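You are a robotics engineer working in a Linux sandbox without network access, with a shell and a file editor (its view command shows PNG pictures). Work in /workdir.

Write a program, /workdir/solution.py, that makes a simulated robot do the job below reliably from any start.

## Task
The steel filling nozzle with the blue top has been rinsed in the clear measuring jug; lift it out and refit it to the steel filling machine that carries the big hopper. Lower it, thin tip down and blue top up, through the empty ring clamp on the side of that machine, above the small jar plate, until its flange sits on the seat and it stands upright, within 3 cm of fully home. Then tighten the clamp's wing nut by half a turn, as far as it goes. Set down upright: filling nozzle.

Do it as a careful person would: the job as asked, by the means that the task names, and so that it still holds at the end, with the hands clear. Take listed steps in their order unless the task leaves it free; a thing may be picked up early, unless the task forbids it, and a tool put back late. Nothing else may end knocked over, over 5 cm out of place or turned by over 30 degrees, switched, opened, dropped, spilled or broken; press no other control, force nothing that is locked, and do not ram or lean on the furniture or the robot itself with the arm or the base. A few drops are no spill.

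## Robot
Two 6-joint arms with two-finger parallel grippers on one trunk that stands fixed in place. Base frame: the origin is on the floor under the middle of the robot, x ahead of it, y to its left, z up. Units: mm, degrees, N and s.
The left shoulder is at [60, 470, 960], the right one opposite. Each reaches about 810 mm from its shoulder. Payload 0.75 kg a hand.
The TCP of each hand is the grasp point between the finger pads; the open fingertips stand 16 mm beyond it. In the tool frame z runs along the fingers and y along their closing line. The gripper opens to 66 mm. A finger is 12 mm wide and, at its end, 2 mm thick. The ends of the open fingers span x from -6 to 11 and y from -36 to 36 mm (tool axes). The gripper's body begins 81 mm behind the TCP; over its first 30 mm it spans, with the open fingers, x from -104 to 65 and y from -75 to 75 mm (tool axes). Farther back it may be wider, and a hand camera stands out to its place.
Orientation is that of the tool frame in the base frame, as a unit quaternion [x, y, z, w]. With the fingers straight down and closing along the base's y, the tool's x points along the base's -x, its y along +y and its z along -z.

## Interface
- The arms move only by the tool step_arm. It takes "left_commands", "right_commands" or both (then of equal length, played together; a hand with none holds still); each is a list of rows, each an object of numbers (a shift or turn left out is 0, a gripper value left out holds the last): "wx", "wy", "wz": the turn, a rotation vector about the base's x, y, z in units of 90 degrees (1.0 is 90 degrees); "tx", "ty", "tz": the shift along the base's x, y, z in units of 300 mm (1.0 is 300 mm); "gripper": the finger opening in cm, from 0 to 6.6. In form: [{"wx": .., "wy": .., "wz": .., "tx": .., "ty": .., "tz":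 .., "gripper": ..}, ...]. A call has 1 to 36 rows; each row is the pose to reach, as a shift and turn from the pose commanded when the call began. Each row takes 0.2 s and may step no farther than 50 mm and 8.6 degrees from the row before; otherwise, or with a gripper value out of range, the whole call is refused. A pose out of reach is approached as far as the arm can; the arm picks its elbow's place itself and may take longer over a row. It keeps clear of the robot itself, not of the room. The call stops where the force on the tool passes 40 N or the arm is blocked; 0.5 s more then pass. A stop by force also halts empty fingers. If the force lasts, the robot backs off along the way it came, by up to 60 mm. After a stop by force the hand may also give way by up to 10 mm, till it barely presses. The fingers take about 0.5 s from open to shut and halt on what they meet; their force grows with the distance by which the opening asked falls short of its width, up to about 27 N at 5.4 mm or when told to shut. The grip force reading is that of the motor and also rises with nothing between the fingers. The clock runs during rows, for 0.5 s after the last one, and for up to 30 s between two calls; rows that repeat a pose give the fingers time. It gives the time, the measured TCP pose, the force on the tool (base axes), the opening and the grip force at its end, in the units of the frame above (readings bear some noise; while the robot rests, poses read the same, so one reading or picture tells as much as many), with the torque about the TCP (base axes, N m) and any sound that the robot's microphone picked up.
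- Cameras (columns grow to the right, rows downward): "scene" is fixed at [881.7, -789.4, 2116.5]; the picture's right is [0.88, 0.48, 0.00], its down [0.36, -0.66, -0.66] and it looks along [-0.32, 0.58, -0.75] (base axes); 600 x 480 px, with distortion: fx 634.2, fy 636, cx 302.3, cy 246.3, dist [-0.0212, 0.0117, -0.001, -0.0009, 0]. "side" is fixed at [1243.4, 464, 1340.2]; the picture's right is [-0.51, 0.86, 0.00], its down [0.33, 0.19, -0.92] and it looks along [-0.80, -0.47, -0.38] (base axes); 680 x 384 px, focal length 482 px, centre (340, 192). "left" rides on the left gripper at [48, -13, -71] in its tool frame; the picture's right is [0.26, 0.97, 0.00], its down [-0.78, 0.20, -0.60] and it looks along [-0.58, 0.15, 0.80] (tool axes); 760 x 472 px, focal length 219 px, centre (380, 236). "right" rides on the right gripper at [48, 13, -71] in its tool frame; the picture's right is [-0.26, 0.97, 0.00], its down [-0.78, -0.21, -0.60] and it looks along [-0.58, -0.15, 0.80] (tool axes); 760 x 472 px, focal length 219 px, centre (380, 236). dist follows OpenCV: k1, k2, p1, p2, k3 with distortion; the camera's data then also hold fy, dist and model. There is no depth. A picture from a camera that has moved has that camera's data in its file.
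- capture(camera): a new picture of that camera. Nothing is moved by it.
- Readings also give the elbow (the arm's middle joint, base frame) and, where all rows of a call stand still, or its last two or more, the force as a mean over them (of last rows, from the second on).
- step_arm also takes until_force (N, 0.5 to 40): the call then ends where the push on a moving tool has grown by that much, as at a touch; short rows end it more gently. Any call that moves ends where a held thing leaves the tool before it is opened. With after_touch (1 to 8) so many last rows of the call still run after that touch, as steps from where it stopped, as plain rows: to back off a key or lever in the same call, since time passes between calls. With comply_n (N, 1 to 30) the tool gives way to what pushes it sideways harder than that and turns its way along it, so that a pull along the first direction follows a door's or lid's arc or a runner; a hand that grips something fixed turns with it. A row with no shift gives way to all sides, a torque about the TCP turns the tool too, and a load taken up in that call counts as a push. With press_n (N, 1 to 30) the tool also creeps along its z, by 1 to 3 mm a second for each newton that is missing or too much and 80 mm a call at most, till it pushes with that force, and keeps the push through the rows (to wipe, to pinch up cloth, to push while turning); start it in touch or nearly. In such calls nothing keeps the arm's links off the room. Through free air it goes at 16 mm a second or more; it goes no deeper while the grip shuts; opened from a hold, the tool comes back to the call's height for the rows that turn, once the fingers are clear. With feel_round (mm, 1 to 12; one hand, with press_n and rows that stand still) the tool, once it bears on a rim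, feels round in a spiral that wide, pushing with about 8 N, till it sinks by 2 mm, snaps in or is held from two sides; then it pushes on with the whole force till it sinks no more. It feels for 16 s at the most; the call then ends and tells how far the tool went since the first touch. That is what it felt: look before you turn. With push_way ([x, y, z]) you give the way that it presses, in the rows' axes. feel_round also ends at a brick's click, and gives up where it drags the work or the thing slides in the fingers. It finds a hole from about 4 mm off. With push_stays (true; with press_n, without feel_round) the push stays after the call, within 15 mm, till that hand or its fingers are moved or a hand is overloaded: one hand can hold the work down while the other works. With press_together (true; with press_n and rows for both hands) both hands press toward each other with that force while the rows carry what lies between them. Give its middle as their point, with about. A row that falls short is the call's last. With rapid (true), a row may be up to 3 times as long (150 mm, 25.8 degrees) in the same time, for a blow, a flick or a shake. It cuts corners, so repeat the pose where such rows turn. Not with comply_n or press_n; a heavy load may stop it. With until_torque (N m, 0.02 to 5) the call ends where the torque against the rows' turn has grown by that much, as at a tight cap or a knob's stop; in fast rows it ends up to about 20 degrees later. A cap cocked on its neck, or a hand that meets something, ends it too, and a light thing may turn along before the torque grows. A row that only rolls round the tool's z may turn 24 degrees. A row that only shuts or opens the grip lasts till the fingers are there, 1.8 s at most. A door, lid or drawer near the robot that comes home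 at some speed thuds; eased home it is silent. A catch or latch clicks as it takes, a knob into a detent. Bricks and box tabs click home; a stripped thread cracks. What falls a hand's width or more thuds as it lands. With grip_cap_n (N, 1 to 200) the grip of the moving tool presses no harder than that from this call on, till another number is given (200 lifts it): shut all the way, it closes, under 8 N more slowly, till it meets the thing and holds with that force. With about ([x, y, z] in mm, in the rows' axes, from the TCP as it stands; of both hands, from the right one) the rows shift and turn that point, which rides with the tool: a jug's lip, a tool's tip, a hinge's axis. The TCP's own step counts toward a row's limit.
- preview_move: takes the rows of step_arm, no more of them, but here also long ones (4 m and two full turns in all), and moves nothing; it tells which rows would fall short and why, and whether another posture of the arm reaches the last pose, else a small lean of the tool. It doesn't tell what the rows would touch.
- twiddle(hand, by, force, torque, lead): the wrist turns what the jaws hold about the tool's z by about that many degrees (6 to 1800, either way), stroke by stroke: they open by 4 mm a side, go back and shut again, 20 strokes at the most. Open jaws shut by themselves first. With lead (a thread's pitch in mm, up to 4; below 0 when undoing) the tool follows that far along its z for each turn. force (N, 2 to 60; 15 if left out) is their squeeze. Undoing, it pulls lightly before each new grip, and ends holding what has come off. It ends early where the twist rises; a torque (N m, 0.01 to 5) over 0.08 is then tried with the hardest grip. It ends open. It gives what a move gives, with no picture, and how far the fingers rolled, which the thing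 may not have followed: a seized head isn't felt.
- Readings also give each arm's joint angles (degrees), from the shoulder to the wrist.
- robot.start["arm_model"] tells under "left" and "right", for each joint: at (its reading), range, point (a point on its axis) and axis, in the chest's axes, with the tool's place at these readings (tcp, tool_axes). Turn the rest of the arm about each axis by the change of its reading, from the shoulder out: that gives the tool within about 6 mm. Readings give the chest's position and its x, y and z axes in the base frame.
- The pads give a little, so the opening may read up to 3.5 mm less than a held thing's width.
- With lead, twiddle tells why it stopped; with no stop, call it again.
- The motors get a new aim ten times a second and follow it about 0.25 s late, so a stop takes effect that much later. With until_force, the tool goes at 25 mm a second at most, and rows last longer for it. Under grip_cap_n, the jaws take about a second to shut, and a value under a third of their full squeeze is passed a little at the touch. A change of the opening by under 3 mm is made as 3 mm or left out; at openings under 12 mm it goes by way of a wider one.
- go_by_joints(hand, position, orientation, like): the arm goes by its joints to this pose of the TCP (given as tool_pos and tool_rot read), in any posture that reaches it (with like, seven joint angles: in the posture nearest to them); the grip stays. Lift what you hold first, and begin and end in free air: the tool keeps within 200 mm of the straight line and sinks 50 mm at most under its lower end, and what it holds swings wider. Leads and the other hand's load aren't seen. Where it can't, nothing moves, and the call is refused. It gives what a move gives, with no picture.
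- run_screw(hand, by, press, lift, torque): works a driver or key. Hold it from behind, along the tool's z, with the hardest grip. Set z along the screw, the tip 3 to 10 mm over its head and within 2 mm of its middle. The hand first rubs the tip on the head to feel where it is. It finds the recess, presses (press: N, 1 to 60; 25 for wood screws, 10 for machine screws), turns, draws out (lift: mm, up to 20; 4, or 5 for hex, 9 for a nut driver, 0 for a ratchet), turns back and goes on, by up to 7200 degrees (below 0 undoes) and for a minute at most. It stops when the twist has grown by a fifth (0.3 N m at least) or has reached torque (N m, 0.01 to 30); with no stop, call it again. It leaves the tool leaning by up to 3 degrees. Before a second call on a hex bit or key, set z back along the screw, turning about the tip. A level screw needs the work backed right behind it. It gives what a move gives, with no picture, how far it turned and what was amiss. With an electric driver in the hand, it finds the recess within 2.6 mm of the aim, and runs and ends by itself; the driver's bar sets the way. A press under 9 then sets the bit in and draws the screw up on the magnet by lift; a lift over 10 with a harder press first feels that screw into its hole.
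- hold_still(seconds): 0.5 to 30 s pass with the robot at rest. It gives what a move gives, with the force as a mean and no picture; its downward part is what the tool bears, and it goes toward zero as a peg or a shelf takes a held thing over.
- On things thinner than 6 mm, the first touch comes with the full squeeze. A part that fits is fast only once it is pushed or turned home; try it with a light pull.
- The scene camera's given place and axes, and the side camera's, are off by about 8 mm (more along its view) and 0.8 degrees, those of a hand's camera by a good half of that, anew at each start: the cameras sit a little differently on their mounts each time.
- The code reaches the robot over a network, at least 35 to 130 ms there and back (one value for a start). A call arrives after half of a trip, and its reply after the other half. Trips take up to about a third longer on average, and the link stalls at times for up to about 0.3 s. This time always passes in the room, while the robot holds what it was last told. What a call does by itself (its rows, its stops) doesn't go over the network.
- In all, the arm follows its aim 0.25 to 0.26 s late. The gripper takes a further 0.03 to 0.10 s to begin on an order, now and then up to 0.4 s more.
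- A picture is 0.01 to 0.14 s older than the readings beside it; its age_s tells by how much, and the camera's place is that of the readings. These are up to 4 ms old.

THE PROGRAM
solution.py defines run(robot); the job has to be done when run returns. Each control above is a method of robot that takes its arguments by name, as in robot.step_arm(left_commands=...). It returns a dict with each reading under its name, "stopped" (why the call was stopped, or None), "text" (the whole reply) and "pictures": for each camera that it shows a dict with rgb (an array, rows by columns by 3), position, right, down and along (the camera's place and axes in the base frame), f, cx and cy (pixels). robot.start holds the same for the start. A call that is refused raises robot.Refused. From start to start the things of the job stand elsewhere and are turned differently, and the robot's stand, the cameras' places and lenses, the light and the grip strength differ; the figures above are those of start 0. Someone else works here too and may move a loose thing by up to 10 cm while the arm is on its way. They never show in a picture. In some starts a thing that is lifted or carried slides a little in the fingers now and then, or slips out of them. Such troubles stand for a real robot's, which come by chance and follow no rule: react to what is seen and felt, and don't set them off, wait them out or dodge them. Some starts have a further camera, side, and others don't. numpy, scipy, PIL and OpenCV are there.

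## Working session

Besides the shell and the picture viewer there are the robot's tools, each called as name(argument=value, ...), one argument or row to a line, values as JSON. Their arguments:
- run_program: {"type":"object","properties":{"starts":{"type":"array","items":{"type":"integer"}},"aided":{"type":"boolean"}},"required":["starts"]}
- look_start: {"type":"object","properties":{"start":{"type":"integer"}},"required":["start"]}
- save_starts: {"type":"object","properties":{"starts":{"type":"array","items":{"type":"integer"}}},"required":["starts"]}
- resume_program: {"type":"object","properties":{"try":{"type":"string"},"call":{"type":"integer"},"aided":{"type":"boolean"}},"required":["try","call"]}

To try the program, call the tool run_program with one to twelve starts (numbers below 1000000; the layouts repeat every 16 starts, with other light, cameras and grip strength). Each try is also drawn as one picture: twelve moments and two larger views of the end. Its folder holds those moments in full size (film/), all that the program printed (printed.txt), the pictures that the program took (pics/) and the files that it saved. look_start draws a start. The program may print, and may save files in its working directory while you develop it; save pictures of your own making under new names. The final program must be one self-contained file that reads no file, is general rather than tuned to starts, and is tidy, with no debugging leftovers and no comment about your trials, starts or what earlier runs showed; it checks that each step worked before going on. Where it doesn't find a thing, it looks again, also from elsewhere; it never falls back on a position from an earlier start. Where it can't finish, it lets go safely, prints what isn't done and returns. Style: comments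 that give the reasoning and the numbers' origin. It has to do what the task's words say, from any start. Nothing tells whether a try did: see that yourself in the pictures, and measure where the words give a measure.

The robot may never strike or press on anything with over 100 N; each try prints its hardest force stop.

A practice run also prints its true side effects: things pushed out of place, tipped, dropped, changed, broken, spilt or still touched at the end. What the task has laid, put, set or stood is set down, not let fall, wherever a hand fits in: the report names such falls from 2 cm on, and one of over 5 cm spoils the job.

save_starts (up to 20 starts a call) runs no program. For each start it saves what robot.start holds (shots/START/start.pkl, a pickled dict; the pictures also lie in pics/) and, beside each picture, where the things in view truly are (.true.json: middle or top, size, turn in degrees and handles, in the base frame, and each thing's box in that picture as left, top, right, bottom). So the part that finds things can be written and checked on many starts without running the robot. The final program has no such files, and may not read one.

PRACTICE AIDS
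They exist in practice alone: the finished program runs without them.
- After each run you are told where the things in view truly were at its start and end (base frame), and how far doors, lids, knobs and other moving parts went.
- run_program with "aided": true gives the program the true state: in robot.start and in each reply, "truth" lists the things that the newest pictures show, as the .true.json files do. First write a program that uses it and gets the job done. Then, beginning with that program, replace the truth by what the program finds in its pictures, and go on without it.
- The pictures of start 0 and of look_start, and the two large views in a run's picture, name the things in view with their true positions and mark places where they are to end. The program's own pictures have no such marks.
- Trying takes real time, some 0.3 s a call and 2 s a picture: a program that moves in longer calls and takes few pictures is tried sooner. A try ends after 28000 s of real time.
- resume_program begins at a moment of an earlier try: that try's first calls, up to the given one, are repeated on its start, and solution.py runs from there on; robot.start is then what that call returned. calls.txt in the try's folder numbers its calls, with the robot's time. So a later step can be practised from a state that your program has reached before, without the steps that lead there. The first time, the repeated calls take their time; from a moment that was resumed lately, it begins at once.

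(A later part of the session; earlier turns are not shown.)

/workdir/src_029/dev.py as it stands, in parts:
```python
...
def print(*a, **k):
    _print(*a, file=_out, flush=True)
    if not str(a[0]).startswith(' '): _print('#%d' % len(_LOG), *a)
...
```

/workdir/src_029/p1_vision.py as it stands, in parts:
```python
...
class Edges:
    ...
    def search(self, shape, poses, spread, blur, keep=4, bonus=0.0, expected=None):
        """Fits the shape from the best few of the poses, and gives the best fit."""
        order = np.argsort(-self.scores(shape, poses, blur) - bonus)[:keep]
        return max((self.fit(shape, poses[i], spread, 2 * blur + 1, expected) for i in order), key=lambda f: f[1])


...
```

run_program(
  starts=[36,52,32,33,37],
  aided=true,
)

```text
start 36: the program ran to its end; ended at 109 s after 67 calls; force stops 0; side effects: none; picture: runs/029_start36/film.png
truly, at the start (base frame, mm): wide filling nozzle middle [375.0, -198.0, 968.0], turned -90.0 degrees; nozzle holder top [650.0, -80.0, 918.0], turned -90.0 degrees; clamp wing nut middle [624.0, -128.0, 1023.0], turned to 180.0 degrees (shut 0.0, open 180.0); lotion jug middle [375.0, -213.0, 920.0], turned -90.0 degrees; filler power switch middle [575.0, 340.0, 955.0], turned to 90.0 degrees (shut 0.0, open 90.0); nozzle clamp middle [633.0, -90.0, 1024.0], turned to 0.0 degrees (shut 0.0, open 40.0); rear clamp half middle [667.0, -90.0, 1024.0], turned to 0.0 degrees (shut 0.0, open 40.0); dose dial middle [575.0, 210.0, 955.0], turned to 120.0 degrees (shut 0.0, open 120.0); open cream jar middle [545.0, -390.0, 868.0], turned -40.0 degrees; fill button middle [575.0, 80.0, 951.0], slid to -0.0 (shut 0.0, open 3.0); seals drawer middle [402.0, -270.0, 738.0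], slid to 0.0 (shut 0.0, open 340.0)
truly, at the end (base frame, mm): wide filling nozzle middle [649.0, -80.0, 1044.0], turned -71.0 degrees; nozzle holder top [650.0, -80.0, 918.0], turned -90.0 degrees; clamp wing nut middle [623.0, -128.0, 1023.0], turned to -0.0 degrees (shut 0.0, open 180.0); nozzle clamp middle [632.0, -90.0, 1024.0], turned to 0.6 degrees (shut 0.0, open 40.0); rear clamp half middle [668.0, -90.0, 1024.0], turned to 0.6 degrees (shut 0.0, open 40.0); lotion jug middle [375.0, -213.0, 920.0], turned -90.0 degrees; fill button middle [575.0, 80.0, 951.0], slid to -0.0 (shut 0.0, open 3.0); purge cup middle [750.0, -190.0, 876.0], turned -90.0 degrees; hopper lid middle [750.0, 75.0, 1282.0], turned -90.0 degrees; open cream jar middle [545.0, -390.0, 868.0], turned -40.0 degrees; filler power switch middle [575.0, 340.0, 955.0], turned to 90.0 degrees (shut 0.0, open 90.0); dose dial middle [575.0, 210.0, 955.0], turned to 120.0 degrees (shut 0.0, open 120.0); seals drawer middle [402.0, -270.0, 738.0], slid to 0.0 (shut 0.0, open 340.0); fine filling nozzle middle [905.0, 10.0, 974.0], turned -90.0 degrees; open cream jar middle [560.0, -475.0, 868.0], turned -15.0 degrees
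truly, parts that move: clamp wing nut turns from 0 (shut) to 180 (open) degrees: 180 at the start, -0 to 180 on the way, -0 at the end; filler power switch turns from 0 (shut) to 90 (open) degrees: 90 at the start, 90 to 90 on the way, 90 at the end; nozzle clamp turns from 0 (shut) to 40 (open) degrees: 0 at the start, 0 to 0.6 on the way, 0.6 at the end; rear clamp half turns from 0 (shut) to 40 (open) degrees: 0 at the start, 0 to 0.6 on the way, 0.6 at the end; dose dial turns from 0 (shut) to 120 (open) degrees: 120 at the start, 120 to 120 on the way, 120 at the end; fill button slides from 0 (shut) to 3 (open) mm: -0 at the start, -0 to -0 on the way, -0 at the end; seals drawer slides from 0 (shut) to 340 (open) mm: 0 at the start, 0 to 0 on the way, 0 at the end; filler piston slides from 0 (shut) to 40 (open) mm: -0 at the start, -0 to -0 on the way, -0 at the end
#30 insert with held [ 31.7   0.8 -21.2] [ 0.4 -0.3] w 19.5
#32 slid [-2.9 -0.3 -4.1] 1.3 deg tip [ 592.8 -111.8 1061.2]
#34 slid [-1.5  0.5 -4.9] 1.6 deg tip [ 656.3  -80.8 1057.1]
#65 stroke from #51 (180, np.True_)
#67 Done: the nozzle stands in the ring clamp, and the wing nut is at its stop.
#67 calls 67 real 110 s

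start 52: the program ran to its end; ended at 105 s after 67 calls; force stops 0; side effects: none; picture: runs/029_start52/film.png
truly, at the start (base frame, mm): wide filling nozzle middle [375.0, -198.0, 968.0], turned -90.0 degrees; nozzle holder top [650.0, -80.0, 918.0], turned -90.0 degrees; clamp wing nut middle [624.0, -128.0, 1023.0], turned to 180.0 degrees (shut 0.0, open 180.0); lotion jug middle [375.0, -213.0, 920.0], turned -90.0 degrees; filler power switch middle [575.0, 340.0, 955.0], turned to 90.0 degrees (shut 0.0, open 90.0); nozzle clamp middle [633.0, -90.0, 1024.0], turned to 0.0 degrees (shut 0.0, open 40.0); dose dial middle [575.0, 210.0, 955.0], turned to 120.0 degrees (shut 0.0, open 120.0); rear clamp half middle [667.0, -90.0, 1024.0], turned to 0.0 degrees (shut 0.0, open 40.0); open cream jar middle [545.0, -390.0, 868.0], turned -40.0 degrees; seals drawer middle [402.0, -270.0, 738.0], slid to 0.0 (shut 0.0, open 340.0)
truly, at the end (base frame, mm): wide filling nozzle middle [650.0, -81.0, 1044.0], turned -70.0 degrees; nozzle holder top [650.0, -80.0, 918.0], turned -90.0 degrees; clamp wing nut middle [623.0, -128.0, 1023.0], turned to -0.0 degrees (shut 0.0, open 180.0); nozzle clamp middle [633.0, -90.0, 1024.0], turned to 0.1 degrees (shut 0.0, open 40.0); rear clamp half middle [667.0, -90.0, 1024.0], turned to 0.1 degrees (shut 0.0, open 40.0); lotion jug middle [375.0, -213.0, 920.0], turned -90.0 degrees; purge cup middle [750.0, -190.0, 876.0], turned -90.0 degrees; hopper lid middle [750.0, 75.0, 1282.0], turned -90.0 degrees; open cream jar middle [545.0, -390.0, 868.0], turned -40.0 degrees; filler power switch middle [575.0, 340.0, 955.0], turned to 90.0 degrees (shut 0.0, open 90.0); dose dial middle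 [575.0, 210.0, 955.0], turned to 120.0 degrees (shut 0.0, open 120.0); fine filling nozzle middle [905.0, 10.0, 974.0], turned -90.0 degrees
truly, parts that move: clamp wing nut turns from 0 (shut) to 180 (open) degrees: 180 at the start, -0 to 180 on the way, -0 at the end; filler power switch turns from 0 (shut) to 90 (open) degrees: 90 at the start, 90 to 90 on the way, 90 at the end; nozzle clamp turns from 0 (shut) to 40 (open) degrees: 0 at the start, 0 to 0.1 on the way, 0.1 at the end; dose dial turns from 0 (shut) to 120 (open) degrees: 120 at the start, 120 to 120 on the way, 120 at the end; rear clamp half turns from 0 (shut) to 40 (open) degrees: 0 at the start, 0 to 0.1 on the way, 0.1 at the end; seals drawer slides from 0 (shut) to 340 (open) mm: 0 at the start, 0 to 0 on the way, 0 at the end; fill button slides from 0 (shut) to 3 (open) mm: -0 at the start, -0 to -0 on the way, -0 at the end; filler piston slides from 0 (shut) to 40 (open) mm: -0 at the start, -0 to -0 on the way, -0 at the end
#6 nozzle moved [24.1 21.7 -6. ] lean 1
#29 insert with held [ 31.1  -0.4 -20.7] [-0.3 -0.3] w 19.4
#65 stroke from #52 (180, np.True_)
#67 Done: the nozzle stands in the ring clamp, and the wing nut is at its stop.
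#67 calls 67 real 108 s

start 32: the program ran to its end; ended at 106 s after 64 calls; force stops 0; side effects: none; picture: runs/029_start32/film.png
truly, at the start (base frame, mm): wide filling nozzle middle [475.0, 53.0, 968.0], turned -90.0 degrees; nozzle holder top [750.0, 320.0, 918.0], turned -90.0 degrees; clamp wing nut middle [724.0, 272.0, 1023.0], turned to 180.0 degrees (shut 0.0, open 180.0); lotion jug middle [475.0, 38.0, 920.0], turned -90.0 degrees
truly, at the end (base frame, mm): wide filling nozzle middle [749.0, 320.0, 1044.0], turned -91.0 degrees; nozzle holder top [750.0, 320.0, 918.0], turned -90.0 degrees; clamp wing nut middle [724.0, 272.0, 1023.0], turned to -0.0 degrees (shut 0.0, open 180.0); nozzle clamp middle [733.0, 310.0, 1024.0], turned to 0.0 degrees (shut 0.0, open 40.0); rear clamp half middle [767.0, 310.0, 1024.0], turned to 0.0 degrees (shut 0.0, open 40.0); fill button middle [675.0, 480.0, 951.0], slid to -0.0 (shut 0.0, open 3.0); purge cup middle [850.0, 210.0, 876.0], turned -90.0 degrees; lotion jug middle [475.0, 38.0, 920.0], turned -90.0 degrees; hopper lid middle [850.0, 475.0, 1282.0], turned -90.0 degrees; open cream jar middle [645.0, 10.0, 868.0], turned -40.0 degrees; dose dial middle [675.0, 610.0, 955.0], turned to 120.0 degrees (shut 0.0, open 120.0); seals drawer middle [502.0, 130.0, 738.0], slid to 0.0 (shut 0.0, open 340.0); fine filling nozzle middle [1005.0, 410.0, 974.0], turned -90.0 degrees; open cream jar middle [660.0, -75.0, 868.0], turned -15.0 degrees
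truly, parts that move: clamp wing nut turns from 0 (shut) to 180 (open) degrees: 180 at the start, -0 to 180 on the way, -0 at the end; nozzle clamp turns from 0 (shut) to 40 (open) degrees: 0 at the start, 0 to 0.5 on the way, 0 at the end; rear clamp half turns from 0 (shut) to 40 (open) degrees: 0 at the start, 0 to 0.5 on the way, 0 at the end; fill button slides from 0 (shut) to 3 (open) mm: -0 at the start, -0 to -0 on the way, -0 at the end; dose dial turns from 0 (shut) to 120 (open) degrees: 120 at the start, 120 to 120 on the way, 120 at the end; seals drawer slides from 0 (shut) to 340 (open) mm: 0 at the start, 0 to 0 on the way, 0 at the end; filler piston slides from 0 (shut) to 40 (open) mm: -0 at the start, -0 to -0 on the way, -0 at the end
#29 insert with held [ 32.6  -0.1 -19.8] [ 0.1 -0.1] w 19.9
#62 stroke from #49 (180, np.True_)
#64 Done: the nozzle stands in the ring clamp, and the wing nut is at its stop.
#64 calls 64 real 101 s

start 33: the program ran to its end; ended at 135 s after 86 calls; force stops 0; side effects: none; picture: runs/029_start33/film.png
truly, at the start (base frame, mm): wide filling nozzle middle [469.0, -30.0, 968.0], turned -90.0 degrees; nozzle holder top [700.0, 170.0, 918.0], turned -90.0 degrees; clamp wing nut middle [674.0, 122.0, 1023.0], turned to 180.0 degrees (shut 0.0, open 180.0); lotion jug middle [469.0, -45.0, 920.0], turned -90.0 degrees; open cream jar middle [595.0, -140.0, 868.0], turned -40.0 degrees; nozzle clamp middle [683.0, 160.0, 1024.0], turned to 0.0 degrees (shut 0.0, open 40.0)
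truly, at the end (base frame, mm): wide filling nozzle middle [701.0, 169.0, 1044.0], turned -99.0 degrees; nozzle holder top [700.0, 170.0, 918.0], turned -90.0 degrees; clamp wing nut middle [673.0, 122.0, 1023.0], turned to -0.0 degrees (shut 0.0, open 180.0); nozzle clamp middle [682.0, 160.0, 1024.0], turned to 0.7 degrees (shut 0.0, open 40.0); rear clamp half middle [718.0, 160.0, 1024.0], turned to 0.7 degrees (shut 0.0, open 40.0); fill button middle [625.0, 330.0, 951.0], slid to -0.0 (shut 0.0, open 3.0); lotion jug middle [469.0, -45.0, 920.0], turned -90.0 degrees; purge cup middle [800.0, 60.0, 876.0], turned -90.0 degrees; hopper lid middle [800.0, 325.0, 1282.0], turned -90.0 degrees; open cream jar middle [595.0, -140.0, 868.0], turned -40.0 degrees; dose dial middle [625.0, 460.0, 955.0], turned to 120.0 degrees (shut 0.0, open 120.0); jar cap middle [595.0, -425.0, 886.0], turned -50.0 degrees; seals drawer middle [452.0, -20.0, 738.0], slid to 0.0 (shut 0.0, open 340.0); filled cream jar middle [595.0, -425.0, 868.0], turned -50.0 degrees; fine filling nozzle middle [955.0, 260.0, 974.0], turned -90.0 degrees; jar cap middle [605.0, -340.0, 886.0], turned -90.0 degrees
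truly, parts that move: clamp wing nut turns from 0 (shut) to 180 (open) degrees: 180 at the start, -0 to 180 on the way, -0 at the end; nozzle clamp turns from 0 (shut) to 40 (open) degrees: 0 at the start, 0 to 0.7 on the way, 0.7 at the end; rear clamp half turns from 0 (shut) to 40 (open) degrees: 0 at the start, 0 to 0.7 on the way, 0.7 at the end; fill button slides from 0 (shut) to 3 (open) mm: -0 at the start, -0 to -0 on the way, -0 at the end; dose dial turns from 0 (shut) to 120 (open) degrees: 120 at the start, 120 to 120 on the way, 120 at the end; seals drawer slides from 0 (shut) to 340 (open) mm: 0 at the start, 0 to 0 on the way, 0 at the end; filler power switch turns from 0 (shut) to 90 (open) degrees: 90 at the start, 90 to 90 on the way, 90 at the end
#6 nozzle moved [33.8 15.1  0.9] lean 1
#26 slid [-1.4  0.1 -3.4] 1.2 deg tip [470.2 -24.4 939.9]
#30 insert with held [ 34.9   0.2 -23.4] [ 0.3 -1.7] w 19.6
#41 lower_to from #39 CAUGHT [-2.2  3.  -4.8]
#44 slid [-2.2  0.1 -5.2] 1.1 deg tip [ 701.3  174.  1052.6]
#50 lower_to from #48 CAUGHT [-2.4  2.  -6.1]
#84 stroke from #70 (180, np.True_)
#86 Done: the nozzle stands in the ring clamp, and the wing nut is at its stop.
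#86 calls 86 real 129 s

start 37: the program ran to its end; ended at 117 s after 75 calls; force stops 0; side effects: none; picture: runs/029_start37/film.png
truly, at the start (base frame, mm): wide filling nozzle middle [375.0, -84.0, 968.0], turned -90.0 degrees; nozzle holder top [650.0, 220.0, 918.0], turned -90.0 degrees; clamp wing nut middle [624.0, 172.0, 1023.0], turned to 180.0 degrees (shut 0.0, open 180.0); nozzle clamp middle [633.0, 210.0, 1024.0], turned to 0.0 degrees (shut 0.0, open 40.0); jar cap middle [545.0, -375.0, 886.0], turned -50.0 degrees; fill button middle [575.0, 380.0, 951.0], slid to -0.0 (shut 0.0, open 3.0); lotion jug middle [375.0, -99.0, 920.0], turned -90.0 degrees; filled cream jar middle [545.0, -375.0, 868.0], turned -50.0 degrees; rear clamp half middle [667.0, 210.0, 1024.0], turned to 0.0 degrees (shut 0.0, open 40.0); jar puck middle [580.0, -525.0, 892.0], turned -87.0 degrees; jar cap middle [555.0, -290.0, 886.0], turned -90.0 degrees; filled cream jar middle [555.0, -290.0, 868.0], turned -90.0 degrees; packing drawer middle [402.0, -530.0, 738.0], slid to 0.0 (shut 0.0, open 340.0)
truly, at the end (base frame, mm): wide filling nozzle middle [649.0, 221.0, 1044.0], turned -77.0 degrees; nozzle holder top [650.0, 220.0, 918.0], turned -90.0 degrees; clamp wing nut middle [624.0, 172.0, 1023.0], turned to -0.0 degrees (shut 0.0, open 180.0); nozzle clamp middle [633.0, 210.0, 1024.0], turned to 0.0 degrees (shut 0.0, open 40.0); rear clamp half middle [667.0, 210.0, 1024.0], turned to 0.0 degrees (shut 0.0, open 40.0); fill button middle [575.0, 380.0, 951.0], slid to -0.0 (shut 0.0, open 3.0); purge cup middle [750.0, 110.0, 876.0], turned -90.0 degrees; hopper lid middle [750.0, 375.0, 1282.0], turned -90.0 degrees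; open cream jar middle [545.0, -90.0, 868.0], turned -40.0 degrees; lotion jug middle [375.0, -99.0, 920.0], turned -90.0 degrees; dose dial middle [575.0, 510.0, 955.0], turned to 120.0 degrees (shut 0.0, open 120.0); jar cap middle [545.0, -375.0, 886.0], turned -50.0 degrees; filled cream jar middle [545.0, -375.0, 868.0], turned -50.0 degrees; jar puck middle [580.0, -525.0, 892.0], turned -87.0 degrees; fine filling nozzle middle [905.0, 310.0, 974.0], turned -90.0 degrees; jar cap middle [555.0, -290.0, 886.0], turned -90.0 degrees
truly, parts that move: clamp wing nut turns from 0 (shut) to 180 (open) degrees: 180 at the start, -0 to 180 on the way, -0 at the end; nozzle clamp turns from 0 (shut) to 40 (open) degrees: 0 at the start, 0 to 0.1 on the way, 0 at the end; fill button slides from 0 (shut) to 3 (open) mm: -0 at the start, -0 to -0 on the way, -0 at the end; rear clamp half turns from 0 (shut) to 40 (open) degrees: 0 at the start, 0 to 0.1 on the way, 0 at the end; packing drawer slides from 0 (shut) to 340 (open) mm: 0 at the start, 0 to 0 on the way, 0 at the end; dose dial turns from 0 (shut) to 120 (open) degrees: 120 at the start, 120 to 120 on the way, 120 at the end; filler piston slides from 0 (shut) to 40 (open) mm: -0 at the start, -0 to -0 on the way, -0 at the end
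#17 slid [1.5 0.7 2.7] 0.4 deg tip [372.7 -78.1 852.7]
#29 insert with held [ 33.9   0.1 -18.2] [-0.1 -0.1] w 20.1
#40 lower_to from #38 CAUGHT [-3.4  0.3 -2. ]
#73 stroke from #60 (180, np.True_)
#75 Done: the nozzle stands in the ring clamp, and the wing nut is at its stop.
#75 calls 75 real 118 s
```

```bash
cd /workdir && cp -r src src_029
cat > nutstat.py <<'E'
import glob,re,sys,numpy as np
for d in sorted(sum((glob.glob('runs/%s_*'%a) for a in sys.argv[1:]),[])):
    t=open(d+'/dev.txt').read().split('\n')
    out=[]
    for i,l in enumerate(t):
        m=re.search(r'fingers \(0,\) \[(.*?)\].* w([\d.]+)/',l)
        if m and 3<float(m[2])<15:
            p=np.array(m[1].split(),float)
            g=re.search(r'go \[(.*?)\]',t[i-1]); g=np.array(g[1].split(),float)
            ws=[]
            for k in t[i+1:]:
                if 'fingers (44' in k:
                    q=np.array(re.search(r'\[(.*?)\]',k)[1].split(),float); break
                w=re.search(r'err \[.*?\] \[(.*?)\].*F\[(.*?)\] w([\d.]+)/',k)
                if w: ws.append(w[3]+'('+w[1].split()[0]+')')
            out.append('dx%+.1f w%s -> %s open d%s'%((p-g)[0],m[2],' '.join(ws),np.round(q-p).astype(int)))
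    if out: print(d[5:],' | '.join(out))
E
python3 nutstat.py 028 029
```

```text
028_start1 dx+0.4 w6.5 -> 5.8(0.) 5.8(-1.3) 6.4(-0.3) 6.4(0.1) open d[-1 -1  1] | dx+0.8 w6.5 -> 7.4(-2.5) 7.2(-1.1) open d[0 0 0]
028_start15 dx+0.0 w6.6 -> 5.9(-0.3) 5.9(-0.6) 6.6(-0.7) 7.5(-2.5) 7.3(-1.) open d[ 1  2 -2]
028_start2 dx+0.9 w6.2 -> 5.6(-0.3) 5.6(-0.4) 6.2(0.5) 7.1(-2.2) 7.1(-0.) open d[-1 -1 -3]
028_start3 dx+1.0 w6.7 -> 5.9(-0.5) 5.9(-0.6) 6.5(-0.6) 7.6(-1.8) 7.6(-0.6) open d[0 0 0]
028_start8 dx+1.6 w6.7 -> 5.9(0.1) 5.9(0.1) 6.7(0.2) 7.4(-2.3) 7.4(-1.1) open d[ 1  1 -3]
029_start32 dx+1.9 w6.8 -> 6.0(0.) 5.8(-1.2) 6.6(-0.2) 7.5(-2.5) 7.3(-0.7) open d[0 0 1]
029_start33 dx-0.3 w6.0 -> 5.6(-0.4) 5.6(-0.3) 6.0(0.) 7.2(-1.7) 6.8(-0.8) open d[-2 -6  0]
029_start36 dx+0.4 w6.8 -> 6.1(0.) 5.9(-0.) 6.8(0.) 7.9(-1.7) 7.7(-0.7) open d[-1  1  0]
029_start37 dx+0.4 w6.6 -> 5.9(-0.3) 5.9(0.1) 6.6(0.1) 7.6(-1.9) 7.3(-1.) open d[ 0  2 -2]
029_start52 dx+0.7 w6.8 -> 6.1(0.5) 6.1(-0.5) 6.5(-0.9) 7.6(-2.4) 7.6(-0.5) open d[0 0 0]
```

```bash
cd /workdir && cat src/p1_vision.py src/p2_arm.py src/p3_job.py | awk 'length>120{print NR": "length": "$0}'; python3 -m pyflakes --version 2>/dev/null; sed -n '/def at_pads/,/def at_ring/p' src/p3_job.py
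```

```text
506: 123:         for pivot, hinge, spin in zip(self.pivots, self.hinges, turn(self.hinges * (angles - self.model_angles)[:, None])):
910: 130:                        from_ring[:, 2] - BENCH + 20 * (HAND[:, 2] > 0), np.maximum(-from_ring[:, 0] - 50, -from_ring[:, 1] - 70)])
1130: 121:             nozzle = find_nozzle(arm.look(), near(self.ring + CAP_AT_HOME * UP, 28), UP, 5, self.ring + CAP_ON_RING * UP)
    def at_pads(self):
        """The point of the held nozzle's axis that lies between the pads, in the tool frame."""
        return self.held.below_top(self.held.top[0] / self.held.axis[0])

    def too_deep(self):
        # The fingers form a V, so each slip drives it toward the palm. There its cap hides the rest from the camera.
        return self.at_pads()[2] < -20

    def well_held(self):
        return self.held.top[0] > LABEL - 12 and angle_between(self.held.axis, [1, 0, 0]) < 7 and not self.too_deep()

    def stand(self, axis):
        """Stands the held nozzle on the jug's floor. It turns about its tip, so the gasket there is not dragged."""
        arm, axes = self.arm, self.arm.axes
        foot = np.r_[self.nozzle.tip[:2], self.jug[2] - 2]
        spin = turn_between(np.eye(3), swing(self.nozzle.axis, axis))
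        for share in line(0, 1, int(np.linalg.norm(spin) / 10) + 1)[1:]:
            turned = turn(share * spin) @ axes
            arm.go(foot - turned @ self.held.tip, turned, 30, False)
        self.see_held()

    def slide_grip(self):
        """Slides the fingers down the standing nozzle under a light squeeze; let go, it would topple."""
        arm = self.arm
        axes = swing(arm.axes[:, 0], self.nozzle.axis) @ arm.axes
        arm.fingers(0, 4)
        # The soft arm stops some 8 mm short against the pads' friction.
        arm.go(self.nozzle.below_top(LABEL + 8) - axes @ self.at_pads(), axes, 20, False)
        self.grip()

    def pick(self):
        """Lifts the nozzle clear of the jug by stages, and looks after each whether the wet steel has slid."""
        arm = self.arm
        self.approach()
        self.grip()
        for _ in range(8):
            if self.nozzle.lean > 8 or not self.well_held():
                # By the jug's wall it leans some degrees inward, which keeps its flange off that wall.
                self.stand(self.jug + 450 * UP - self.nozzle.tip)
            if self.too_deep():
                self.put_back()
                raise Lost('the nozzle slid too deep into the fingers')
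            if not self.well_held():
                self.slide_grip()
            axes = self.level_axes(self.jug + NOZZLE_LENGTH * UP, WAY_AT_JUG)
            for height in (15, 35, 60, 95, 135, 175):
                if not self.well_held():
                    break
                if height < 20:     # straight up out of the gasket, then over the jug's middle
                    arm.go(arm.pos + height * UP, None, 25)
                else:
                    arm.go(*self.tip_at(self.jug + height * UP, axes, height / 18), 25 if height < 80 else 50)
                self.see_held()
            else:
                return
        raise Unfinished('the nozzle keeps slipping')

    # ---- seating it

    def lower_to(self, place, axes, speed):
        """Lowers the tip to a place, and gives by how much it was held up."""
        # Under the seat is a sleeve with 2 mm of play, so the deeper the tip is, the less the nozzle may lean.
        lean = np.degrees(2 / max(self.ring[2] - place[2], 12))
        self.arm.go(*self.tip_at(place, axes, lean), speed, False)
        self.see_held()
        return self.nozzle.tip[2] - place[2]

    def insert(self):
        """Threads the tip through the seat's hole, which leaves it some 3 mm, and lowers the flange onto the clamp."""
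        arm = self.arm
        self.ring = arm.unpin(self.ring_pin)
        axes, aim = self.level_axes(self.ring, WAY_AT_RING), np.zeros(3)
        arm.go(*self.tip_at(self.ring + 40 * UP - 70 * axes[:, 2], axes), 90)
        self.see_held()
        for _ in range(8):
            # Short steps in one direction: the joints' friction is then the same in the last, blind one.
            for height, within in ((36, 4), (19, 2.5), (5, 1.3)):
                arm.settle(*self.tip_at(self.ring + aim + height * UP, axes), [within, within, 7], self.held.tip, 30)
                ring, seen = find_ring(self.see_held(), self.room, self.ring, 12, 4)
                if seen > SEEN:
                    self.ring = ring
            if self.lower_to(self.ring + aim - 21 * UP, axes, 25) > 9:      # it sits on the hole's rim
                aim -= 0.4 * (self.nozzle.tip - self.ring) * [1, 1, 0]
            elif all(self.lower_to(self.ring + height * UP, axes, 25) < 9 for height in (-50, -80)):
                break
        else:
            raise Unfinished('the tip does not enter the seat')
        for past in (4, 10, 16, 22):
            if self.lower_to(self.ring + (CAP_ON_RING - NOZZLE_LENGTH - past) * UP, axes, 15) > 4:
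                break
        self.release()

    def at_ring(self):
```

```bash
cd /workdir; wc -l src/*.py; cat build.sh; cat src/p1_vision.py
```

```text
  102 src/dev.py
  464 src/p1_vision.py
  272 src/p2_arm.py
  508 src/p3_job.py
   51 src/x1.py
   64 src/x2.py
   25 src/x3.py
   18 src/x4.py
   36 src/x5.py
    9 src/x6.py
    8 src/x7.py
 1557 total
#!/bin/sh
cd /workdir; cat src/p1_vision.py src/p2_arm.py src/${1:-p3_job}.py src/dev.py > solution.py; python3 -c "import solution"
"""Lifts the filling nozzle out of the jug, seats it in the machine's ring clamp and tightens the wing nut.

The hand works level, with its camera on top: that camera then sees the nozzle, and the ring under it, between
the fingers. Things are measured by fitting their outlines to the edges in a picture. The room's upright and
level edges tell how the camera is truly turned, and from that the arm learns its joints' zero errors.
Units are mm and degrees, in the base frame.
"""
import cv2
import numpy as np
from scipy.spatial.transform import Rotation

UP = np.array([0.0, 0.0, 1.0])

# The sizes of the things are measured from close pictures of them.
NOZZLE_LENGTH = 232.0
CAP_RADIUS, CAP_HEIGHT = 14.3, 7.7
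# Places on the machine count from the ring's middle, at the height of the wing nut's axis; x is along that axis.
WING = np.array([-34.4, -48.3, 0.0])    # middle of the wing, a plate of 32 by 16 mm
HOPPER = np.array([100.0, 155.0, 0.0])  # the hopper's axis
BUTTON = np.array([-75.0, 160.0, -70.0])
RING_TOP, SEAT = 10.0, -4.0
BENCH = -175.0
JUG_RADIUS, JUG_DEPTH = 60.0, 141.0
CAP_IN_JUG = 61.0                       # the cap's top while the nozzle stands in the jug
CAP_AT_HOME = 124.0                     # and with the flange on the seat
CAP_ON_RING = 134.0                     # and with the flange on the ring's top


class Unfinished(Exception):
    """A step can't be done; the message says what is amiss."""


# ---------------------------------------------------------------- geometry

def unit(v):
    return v / np.linalg.norm(v, axis=-1, keepdims=True)


def turn(degrees):
    """The rotation matrix of a rotation vector."""
    return Rotation.from_rotvec(np.radians(degrees)).as_matrix()


def turn_between(old, new):
    """The rotation vector that takes one orientation to another."""
    return np.degrees(Rotation.from_matrix(new @ old.T).as_rotvec())


def angle_between(a, b):
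    return np.degrees(np.arccos(np.clip(np.sum(unit(a) * unit(b), -1), -1, 1)))


def swing(a, b):
    """The least rotation that takes direction a to direction b."""
    return turn(unit(np.cross(a, b) + 1e-12) * angle_between(a, b))


def bearing(v):
    return np.degrees(np.arctan2(v[1], v[0]))


def hand_pose(heading, pitch=0.0, roll=0.0):
    """Tool axes with the fingers along the heading, pitch below level; at roll 0 the camera is on top."""
    level = np.array([[0, 0, 1.0], [0, -1, 0], [1, 0, 0]])
    return Rotation.from_euler('ZYX', [heading, pitch, roll], degrees=True).as_matrix() @ level


def grid(*axes):
    return np.stack(np.meshgrid(*axes, indexing='ij'), -1).reshape(-1, len(axes))


def span(reach, step):
    return step * np.arange(-round(reach / step), round(reach / step) + 1)


def directions(middle, reach, step):
    """Directions spread evenly, step degrees apart, up to reach degrees from the middle one."""
    i = np.arange(max(1, int(2 * np.pi * (1 - np.cos(np.radians(reach))) / np.radians(step) ** 2)))
    z = 1 - i * np.radians(step) ** 2 / (2 * np.pi)
    around, r = i * np.pi * (3 - np.sqrt(5)), np.sqrt(1 - z * z)    # the golden angle
    return np.c_[r * np.cos(around), r * np.sin(around), z] @ swing(UP, middle).T


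# ---------------------------------------------------------------- pictures

class View:
    """A picture and its camera; the columns of axes are right, down and along."""

    def __init__(self, picture):
        self.pos = np.array(picture['position'], float)
        self.axes = Rotation.from_matrix(np.array([picture[k] for k in ('right', 'down', 'along')]).T).as_matrix()
        self.lens = np.array([[picture['f'], 0, picture['cx'] - 0.5],
                              [0, picture.get('fy', picture['f']), picture['cy'] - 0.5], [0, 0, 1]])
        self.dist = np.array(picture.get('dist', np.zeros(5)), float)
        self.rgb = np.asarray(picture['rgb'], np.float32)
        self.grey = cv2.cvtColor(self.rgb, cv2.COLOR_RGB2GRAY)

    def project(self, points):
        c = (points - self.pos) @ self.axes
        depth = np.maximum(c[..., 2], 1e-3)
        x, y = c[..., 0] / depth, c[..., 1] / depth
        if self.dist.any():
            k1, k2, p1, p2, k3 = self.dist
            r2 = np.minimum(x * x + y * y, 1.0)     # the lens model holds only within the picture
            g = 1 + r2 * (k1 + r2 * (k2 + r2 * k3))
            x, y = x * g + 2 * p1 * x * y + p2 * (r2 + 2 * x * x), y * g + 2 * p2 * x * y + p1 * (r2 + 2 * y * y)
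        return np.stack([x, y], -1) * self.lens.diagonal()[:2] + self.lens[:2, 2]

    def rays(self, pixels):
        pixels = np.asarray(pixels, float)
        xy = cv2.undistortPoints(pixels.reshape(-1, 1, 2), self.lens, self.dist).reshape(-1, 2)
        return (unit(np.c_[xy, np.ones(len(xy))]) @ self.axes.T).reshape(pixels.shape[:-1] + (3,))

    def share_of(self, channel):
        """How far a colour outshines the other two, as a share of it: the same in dim and bright light."""
        others = np.delete(self.rgb, channel, 2).max(2)
        return (self.rgb[..., channel] - others) / (self.rgb[..., channel] + 20)


def room_axes(view, guesses):
    """The room's three edge directions as this view has them, and the inverse covariance of that turn.

    Each straight edge spans a plane with the camera, and that plane holds one of the three directions.
    """
    found = cv2.createLineSegmentDetector().detect(view.grey.astype(np.uint8))[0]
    ends = np.zeros((0, 2, 2)) if found is None else found.reshape(-1, 2, 2)
    length = np.linalg.norm(ends[:, 0] - ends[:, 1], axis=1)
    # The black fingers' long edges would outvote the room's.
    column, row = np.clip(ends.mean(1), 0, np.array(view.grey.shape[::-1]) - 1).astype(int).T
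    darker_side = cv2.erode(cv2.blur(view.grey, (3, 3)), np.ones((5, 5)))[row, column]
    useful = (length > 14) & (darker_side > 0.45 * np.percentile(view.grey, 75))
    ends, length = ends[useful], length[useful]
    if len(ends) < 30:
        return guesses[len(guesses) // 2], np.eye(3) * 1e-6
    rays = view.rays(ends)
    normal = unit(np.cross(rays[:, 0], rays[:, 1]))
    noise = np.hypot(0.5 / length, 0.004)           # half a pixel over the edge's length, in radians
    votes = np.exp(-0.5 * (np.abs(normal @ guesses).min(2) / np.hypot(noise, 0.008)) ** 2) @ np.minimum(length, 80)
    axes = guesses[votes.argmax()]
    for i in range(12):
        which = np.abs(normal @ axes).argmin(1)
        miss = np.sum(normal * axes.T[which], 1)
        spread = np.hypot(noise, 0.008 * 0.6 ** i)
        weight = np.exp(-0.5 * (miss / (2 * spread)) ** 2) / spread ** 2
        slope = np.radians(np.cross(axes.T[which], normal))
        information = slope.T @ (slope * weight[:, None]) + np.eye(3) * 1e-2
        axes = turn(-np.linalg.solve(information, slope.T @ (weight * miss))) @ axes
    return axes, information


def find_room(view):
    """The room's axes, x being the one nearest to the robot's. The bench and the machine stand square in it."""
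    heading = bearing(room_axes(view, turn(grid(span(2, 1.0), span(2, 1.0), span(45, 1.0))))[0][:, 0])
    return turn(UP * heading * (abs(heading) > 3))      # a smaller turn is within the camera's own error


def view_error(view, room, doubt):
    """The turn, of up to doubt degrees, that sets a view right, and its covariance."""
    steps = span(doubt, 1.0)
    axes, information = room_axes(view, turn(grid(steps, steps, steps)) @ room)
    return turn_between(axes, room), np.linalg.inv(information)


# ---------------------------------------------------------------- outlines
# An outline is a list of (points, sign). With sign 1 the picture is brighter to the left of the line's way,
# with -1 to its right; steel mirrors its surroundings, so its edges have sign 0: either side may be brighter.
# The shapes take one pose or a whole array of poses.

def line(a, b, pieces):
    return np.linspace(np.asarray(a, float), np.asarray(b, float), pieces + 1)


class Round:
    """A turned part as seen from an eye. Angles count from the side that faces the eye, to the right."""

    def __init__(self, origin, axis, eye):
        origin, axis = np.broadcast_arrays(origin, axis)
        self.eye_height = np.sum((eye - origin) * axis, -1, keepdims=True)
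        across = eye - origin - self.eye_height * axis
        self.eye_distance = np.linalg.norm(across, axis=-1, keepdims=True)
        front = across / self.eye_distance
        self.origin = origin[..., None, :]
        self.frame = np.stack([front, np.cross(axis, front), axis], -2)

    def points(self, radius, height, angle):
        angle = np.radians(angle)
        local = np.broadcast_arrays(radius * np.cos(angle), radius * np.sin(angle), height)
        return self.origin + np.stack(local, -1) @ self.frame

    def arc(self, radius, height, first, last, pieces):
        return self.points(radius, height, line(first, last, pieces))

    def flanks(self, upper, lower, pieces, sign=0):
        """Both sides of the cone between two circles, each given as (radius, height)."""
        radius, height = line(upper, lower, pieces).T
        at_eye = upper[0] + (lower[0] - upper[0]) * (self.eye_height - upper[1]) / (lower[1] - upper[1])
        angle = np.degrees(np.arccos(np.clip(at_eye / self.eye_distance, -1, 1)))
        return [(self.points(radius, height, angle), sign), (self.points(radius, height, -angle)[..., ::-1, :], sign)]


def nozzle_outline(top, axis, eye):
    """top is the middle of the cap's top, and axis points from the tip to it."""
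    body = Round(top, axis, eye)
    crest = np.where(body.eye_height > 0, line(-100, -260, 16), line(-75, 75, 16))
    cap = [(body.points(CAP_RADIUS - 0.6, -0.3, crest), 1), (body.arc(CAP_RADIUS, -CAP_HEIGHT, 65, -65, 16), 1),
           *body.flanks((CAP_RADIUS, -2), (CAP_RADIUS, -7), 6, 1)]
    label = [(body.arc(14, -17.3, -65, 65, 16), -1), (body.arc(14, -42.6, -55, 55, 12), 1),
             *body.flanks((14, -11), (14, -42), 8)]
    flange = [(body.arc(25, -124.8, -125, 125, 50), 0), (body.arc(13.7, -120.8, -60, 60, 8), 0)]
    return cap + label + flange + body.flanks((13.7, -75), (13.7, -115), 10)


def ring_outline(ring, eye):
    clamp = Round(ring, UP, eye)
    return [(clamp.arc(20.2, RING_TOP, 0, 360, 44), 0), (clamp.arc(30.85, 9.1, 0, 360, 56), 0),
            (clamp.arc(30.85, -11.3, -55, 55, 20), 0), (clamp.arc(9.3, SEAT, 70, 290, 20), 0)]


def wing_outline(ring, room):
    """The wing's rim; it lies flat at both ends of its half turn."""
    sides = [line([-8, -14, 0], [-8, 14, 0], 14), line([-6, -16, 0], [6, -16, 0], 6), line([-6, 16, 0], [6, 16, 0], 6),
             line([8, -14, 0], [8, -6, 0], 4), line([8, 6, 0], [8, 14, 0], 4)]
    return [(ring[..., None, :] + (WING + side) @ room.T, 0) for side in sides]


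def machine_outline(ring, room, eye):
    hopper, clamp = Round(ring + room @ HOPPER, UP, eye), Round(ring, UP, eye)
    turned = [(hopper.arc(104, 246, -90, 90, 14), 0), *hopper.flanks((99.5, 236), (99.5, 139), 7),
              *hopper.flanks((99.5, 134), (29, 34), 7), (hopper.arc(16, 279, 0, 360, 6), 0),
              (clamp.arc(20, RING_TOP, 0, 360, 12), 0), (clamp.arc(30.6, 9.1, 0, 360, 12), 0)]
    housing = [line([-130, 92, -84], [180, 92, -84], 10), line([-130, 92, -84], [-130, 440, -84], 10)]
    jar_plate = [line([-58, 58, -171], [-58, -58, -171], 4), line([-58, -58, -171], [58, -58, -171], 4),
                 line([58, -58, -171], [58, 58, -171], 4)]
    jar_guide = [line([34, -24, -157], [34, 22, -157], 5), line([-24, 34, -157], [22, 34, -157], 5)]
    return turned + [(ring[..., None, :] + edge @ room.T, 0) for edge in housing + jar_plate + jar_guide]


def finger_outline(opening):
    """The fingers' inner edges and ends, in the tool frame."""
    edges = [line([-21.0, 5.2, -39.6], [-2.3, 0.2, 13.8], 30), line([-0.3, 0, 15.4], [6.4, 0, 15.4], 8),
             line([8.1, 2.8, 14.1], [13.2, 12.3, -9.6], 20)]
    return [((edge + [0, opening / 2, 0]) * [1, side, 1], side) for side in (-1, 1) for edge in edges]


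def trace(view, outline):
    """The middle of each piece of an outline in the picture, its normal there and its sign."""
    counts = np.array([points.shape[-2] for points, _ in outline])
    points = np.concatenate([points for points, _ in outline], -2)
    first = np.delete(np.arange(counts.sum()), counts.cumsum() - 1)
    pixels = view.project(points)
    a, b = pixels[..., first, :], pixels[..., first + 1, :]
    return (a + b) / 2, unit(b - a + 1e-9)[..., ::-1] * [1, -1], np.repeat([sign for _, sign in outline], counts - 1)


class Edges:
    """Matches outlines with the edges of an image. A step of `faint` grey levels a pixel counts half."""

    def __init__(self, view, image, faint):
        self.view, self.image, self.faint = view, image.astype(np.float32), faint
        smooth = cv2.GaussianBlur(self.image, (0, 0), 0.7)
        gx, gy = (cv2.Sobel(smooth, cv2.CV_32F, i, 1 - i, scale=0.125) for i in (1, 0))
        power = gx * gx + gy * gy + faint ** 2
        # The edges' direction, and the same at double angle, which has no sign.
        self.field = np.dstack([gx / np.sqrt(power), gy / np.sqrt(power), (gx * gx - gy * gy) / power,
                                2 * gx * gy / power])

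    def scores(self, shape, poses, blur):
        """How well the shape lies along edges, within about blur pixels, at each pose: 0 by chance, 1 at best."""
        field = cv2.GaussianBlur(self.field, (0, 0), blur)
        result = []
        for part in np.array_split(poses, len(poses) // 1000 + 1):
            pixels, normal, sign = trace(self.view, shape(part))
            seen = cv2.remap(field, pixels.astype(np.float32), None, cv2.INTER_LINEAR)
            nx, ny = normal[..., 0], normal[..., 1]
            unsigned = seen[..., 2] * (nx * nx - ny * ny) + seen[..., 3] * 2 * nx * ny
            result.append(np.where(sign == 0, unsigned, sign * (seen[..., 0] * nx + seen[..., 1] * ny)).mean(1))
        return np.concatenate(result)

    def inside(self, pixels):
        return np.all((pixels > 3) & (pixels < np.array(self.image.shape[::-1]) - 4), 1)

    def nearest(self, pixels, normal, sign, reach):
        """The way along each normal to the best edge within reach, and a weight of 0 to 1 for its strength."""
        steps = span(reach + 2, 0.5)
        across = pixels[:, None] + steps[:, None] * normal[:, None]
        along = normal[:, None, ::-1] * [-1, 1]
        profile = np.mean([cv2.remap(self.image, (across + k * along).astype(np.float32), None, cv2.INTER_CUBIC,
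                                     borderMode=cv2.BORDER_REPLICATE) for k in (-1, 0, 1)], 0)
        slope = (profile[:, 4:] - profile[:, :-4]) / 2
        slope = np.where(sign[:, None] == 0, np.abs(slope), sign[:, None] * slope)
        before, here, after, steps = slope[:, :-2], slope[:, 1:-1], slope[:, 2:], steps[3:-3]
        peaks = (here > np.maximum(before, 0)) & (here >= after)
        merit = peaks * here / (np.abs(here) + 2 * self.faint) * np.exp(-(steps / reach) ** 2)
        best = np.arange(len(pixels)), merit.argmax(1)
        a, b, c = before[best], here[best], after[best]
        weight = self.inside(pixels) * peaks[best] * b * b / (b * b + self.faint ** 2)
        return np.where(weight > 0, steps[best[1]] + 0.25 * (a - c) / np.minimum(a - 2 * b + c, -1e-6), 0), weight

    def fit(self, shape, pose, spread, reach, expected=None):
        """Draws the shape onto the edges, from a pose that is up to reach pixels off.

        spread is how far each number may lie from the expected one. Gives the pose, and the share of the
        outline that lies on edges in the end.
        """
        pose, spread = np.array(pose, float), np.array(spread, float)
        expected = pose.copy() if expected is None else expected
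        nudge = spread * 1e-3
        for reach in np.linspace(reach, 2, 7):
            pixels, normal, sign = trace(self.view, shape(np.vstack([pose, pose + np.diag(nudge)])))
            miss, weight = self.nearest(pixels[0], normal[0], sign, reach)
            slope = np.sum((pixels[1:] - pixels[0]) * normal[0], -1).T / nudge
            step, noise = np.zeros(len(pose)), reach / 3
            for _ in range(5):      # pieces that are hidden, or lie on another edge, lose their say
                say = weight / (1 + ((miss - slope @ step) / noise) ** 2) ** 2 / noise ** 2
                step = np.linalg.solve(slope.T @ (slope * say[:, None]) + np.diag(spread ** -2),
                                       slope.T @ (say * miss) + (expected - pose) / spread ** 2)
            pose += step
        in_view = max(0.8, self.inside(pixels[0]).mean())       # a fifth may be cut off at no cost
        return pose, float(np.mean(weight * np.exp(-(miss - slope @ step) ** 2)) / in_view)

    def search(self, shape, poses, spread, blur, keep=4, bonus=0.0, expected=None):
        """Fits the shape from the best few of the poses, and gives the best fit."""
        order = np.argsort(-self.scores(shape, poses, blur) - bonus)[:keep]
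        return max((self.fit(shape, poses[i], spread, 2 * blur + 1, expected) for i in order), key=lambda f: f[1])


# ---------------------------------------------------------------- finding things

class Nozzle:
    """A pose of the nozzle, or an array of poses, and the share of its outline that was seen."""

    def __init__(self, top, axis, seen=0.0):
        self.top, self.axis, self.seen = top, axis, seen

    def below_top(self, depth):
        return self.top - depth * self.axis

    @property
    def tip(self):
        return self.below_top(NOZZLE_LENGTH)

    @property
    def lean(self):
        return angle_between(self.axis, UP)

    def moved(self, shift, rotation):
        return Nozzle(shift + rotation @ self.top, rotation @ self.axis, self.seen)


def cap_places(view, rim, axes, scales):
    """Where the cap's top lies, for each axis, if the rim of a blue patch is the cap's outline.

    The patch's width gives the distance, and its lower edge the height: glare may hide the upper edge.
    """
    rays = view.rays(rim)
    ahead = unit(rays.mean(0) - (axes @ rays.mean(0))[:, None] * axes)
    aside = np.cross(axes, ahead)
    around = np.arctan2(aside @ rays.T, ahead @ rays.T)
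    middle = (around.max(1, keepdims=True) + around.min(1, keepdims=True)) / 2
    half = np.ptp(around, axis=1, keepdims=True) / 2 + 0.4 / view.lens[0, 0]    # the rim runs inside the edge
    lowest = np.tan(np.arcsin(axes @ rays.T).min(1, keepdims=True))
    places = []
    for scale in scales:
        distance = scale * CAP_RADIUS / np.sin(half)
        places.append(view.pos + distance * (np.cos(middle) * ahead + np.sin(middle) * aside)
                      + ((distance - CAP_RADIUS) * lowest + CAP_HEIGHT) * axes)
    return np.concatenate(places), np.tile(axes, (len(scales), 1))


def blue_patches(view):
    """The rims of the blue patches that are solid enough to be the cap, each with its width in pixels."""
    blue = cv2.GaussianBlur(view.rgb[..., 2] - view.rgb[..., :2].max(2), (0, 0), 0.6)
    mask = cv2.GaussianBlur(view.share_of(2), (0, 0), 0.6) > 0.25           # the cap has 0.4 to 0.55
    _, labels, sizes, _ = cv2.connectedComponentsWithStats(mask.astype(np.uint8))
    for label in 1 + np.flatnonzero(sizes[1:, cv2.CC_STAT_AREA] > 12):
        patch = labels == label
        patch = (patch & (blue > 0.4 * np.median(blue[patch]))).astype(np.uint8)    # mirror images are dimmer
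        thickness = int(cv2.distanceTransform(patch, cv2.DIST_L2, 3).max() * 0.4) * 2 + 1
        patch = cv2.morphologyEx(patch, cv2.MORPH_OPEN,     # cuts off blue things in the background
                                 cv2.getStructuringElement(cv2.MORPH_ELLIPSE, (thickness, thickness)))
        for part in cv2.findContours(patch, cv2.RETR_EXTERNAL, cv2.CHAIN_APPROX_NONE)[0]:
            rim = cv2.convexHull(part)
            width = max(cv2.minAreaRect(rim)[1])
            if width >= 5 and cv2.contourArea(part) > max(8, 0.4 * cv2.contourArea(rim)):
                yield rim[:, 0], width


def find_nozzle(view, likely, axis, lean, top=None):
    """What looks most like the nozzle, in a pose that likely() allows and with its axis within lean degrees.

    It is sought at each blue patch, and round an expected top: a slide in the fingers takes it down along its
    axis, and toward the camera.
    """
    blue = view.rgb[..., 2] - view.rgb[..., :2].mean(2)
    edges = Edges(view, view.grey - 1.5 * np.maximum(blue - 20, 0), 6.0)    # the cap is darker than all else

    def shape(pose):
        return nozzle_outline(pose[..., :3], unit(pose[..., 3:]), view.pos)

    starts = []
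    for rim, width in blue_patches(view):
        # The flange is 4.5 cap widths from the top: steps that move it by about 5 px, or less.
        axes = directions(axis, lean, np.clip(80 / width, 1.5 + lean / 60, 5))
        starts.append((np.hstack(cap_places(view, rim, axes, 1 + span(1.5, 0.75) / width)), width))
    if top is not None:
        toward = Round(top, axis, view.pos).frame[0]
        ways = np.array([np.r_[-axis, 0, 0, 0], np.r_[toward, 0, 0, 0], np.r_[0, 0, 0, np.radians(toward)]])
        starts.append((np.r_[top, axis] + grid(range(-5, 50), range(-2, 15, 2), [0, 2, 4]) @ ways, 60))
    found = []
    for poses, width in starts:
        poses = poses[likely(Nozzle(poses[:, :3], poses[:, 3:]))]
        if len(poses):
            pose, seen = edges.search(shape, poses, [20, 20, 20, 0.1, 0.1, 0.1], np.clip(width / 25, 1, 2.5),
                                      keep=4 + int(lean / 5))
            found.append(Nozzle(pose[:3], unit(pose[3:]), seen))
    return max(filter(likely, found), key=lambda nozzle: nozzle.seen, default=Nozzle(top, axis))


def near(point, reach):
    return lambda nozzle: np.linalg.norm(nozzle.top - point, axis=-1) < reach


def find_machine(view, room):
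    """The ring's place, from the whole machine's outline and its green button, and how sure that is."""
    edges = Edges(view, view.grey, 3.0)
    green = (view.share_of(1) > 0.2).astype(np.uint8)

    def shape(ring):
        return machine_outline(ring, room, view.pos)

    def button(rings, slack):
        pixels = view.project(rings + room @ BUTTON).astype(np.float32)[:, None]
        return cv2.remap(cv2.dilate(green, np.ones((slack, slack))), pixels, None, cv2.INTER_NEAREST)[:, 0]

    # Wherever an arm could reach the ring, and this camera could see it.
    rings = grid(np.arange(340, 900, 18.0), np.arange(-900, 900, 18.0), np.arange(920, 1140, 24.0))
    rings = rings[np.all(np.abs(view.project(rings) - view.lens[:2, 2]) < view.lens[:2, 2], 1)][:32000]
    if not len(rings):
        return None, 0.0
    rings = rings[np.argsort(-edges.scores(shape, rings, 4.0) - 0.04 * button(rings, 11))[:40]]
    rings = (rings[:, None] + grid(*[span(12, 6.0)] * 3)).reshape(-1, 3)
    ring, seen = edges.search(shape, rings, [30] * 3, 1.5, bonus=0.08 * button(rings, 5))
    return ring, seen + 0.15 * button(ring[None], 5)[0]


def find_ring(view, room, guess, doubt, height_doubt):
    """The ring's place in a close view, and the share of its outline that was seen."""
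    def shape(ring):
        return ring_outline(ring, view.pos) + wing_outline(ring, room)

    edges = Edges(view, view.grey, 4.0)
    step = np.linalg.norm(guess - view.pos) / view.lens[0, 0] * 3       # three pixels
    rings = guess + grid(span(doubt, step), span(doubt, step), span(height_doubt, step))
    return edges.search(shape, rings, [doubt, doubt, height_doubt / 3], 1.5, keep=6, expected=guess)


def find_camera_shift(view, opening):
    """How far a hand's camera sits from its given place, from the fingers in a view given in the tool frame."""
    def shape(shift):
        return [(points - shift[..., None, :], sign) for points, sign in finger_outline(opening)]

    # On a log scale the black fingers stand out from a dim ground as well as from a bright one.
    edges = Edges(view, 60 * np.log(np.minimum(view.grey, 140) + 10), 8.0)
    return edges.search(shape, grid(*[span(14, 2.0)] * 3), [10] * 3, 3.0)
```

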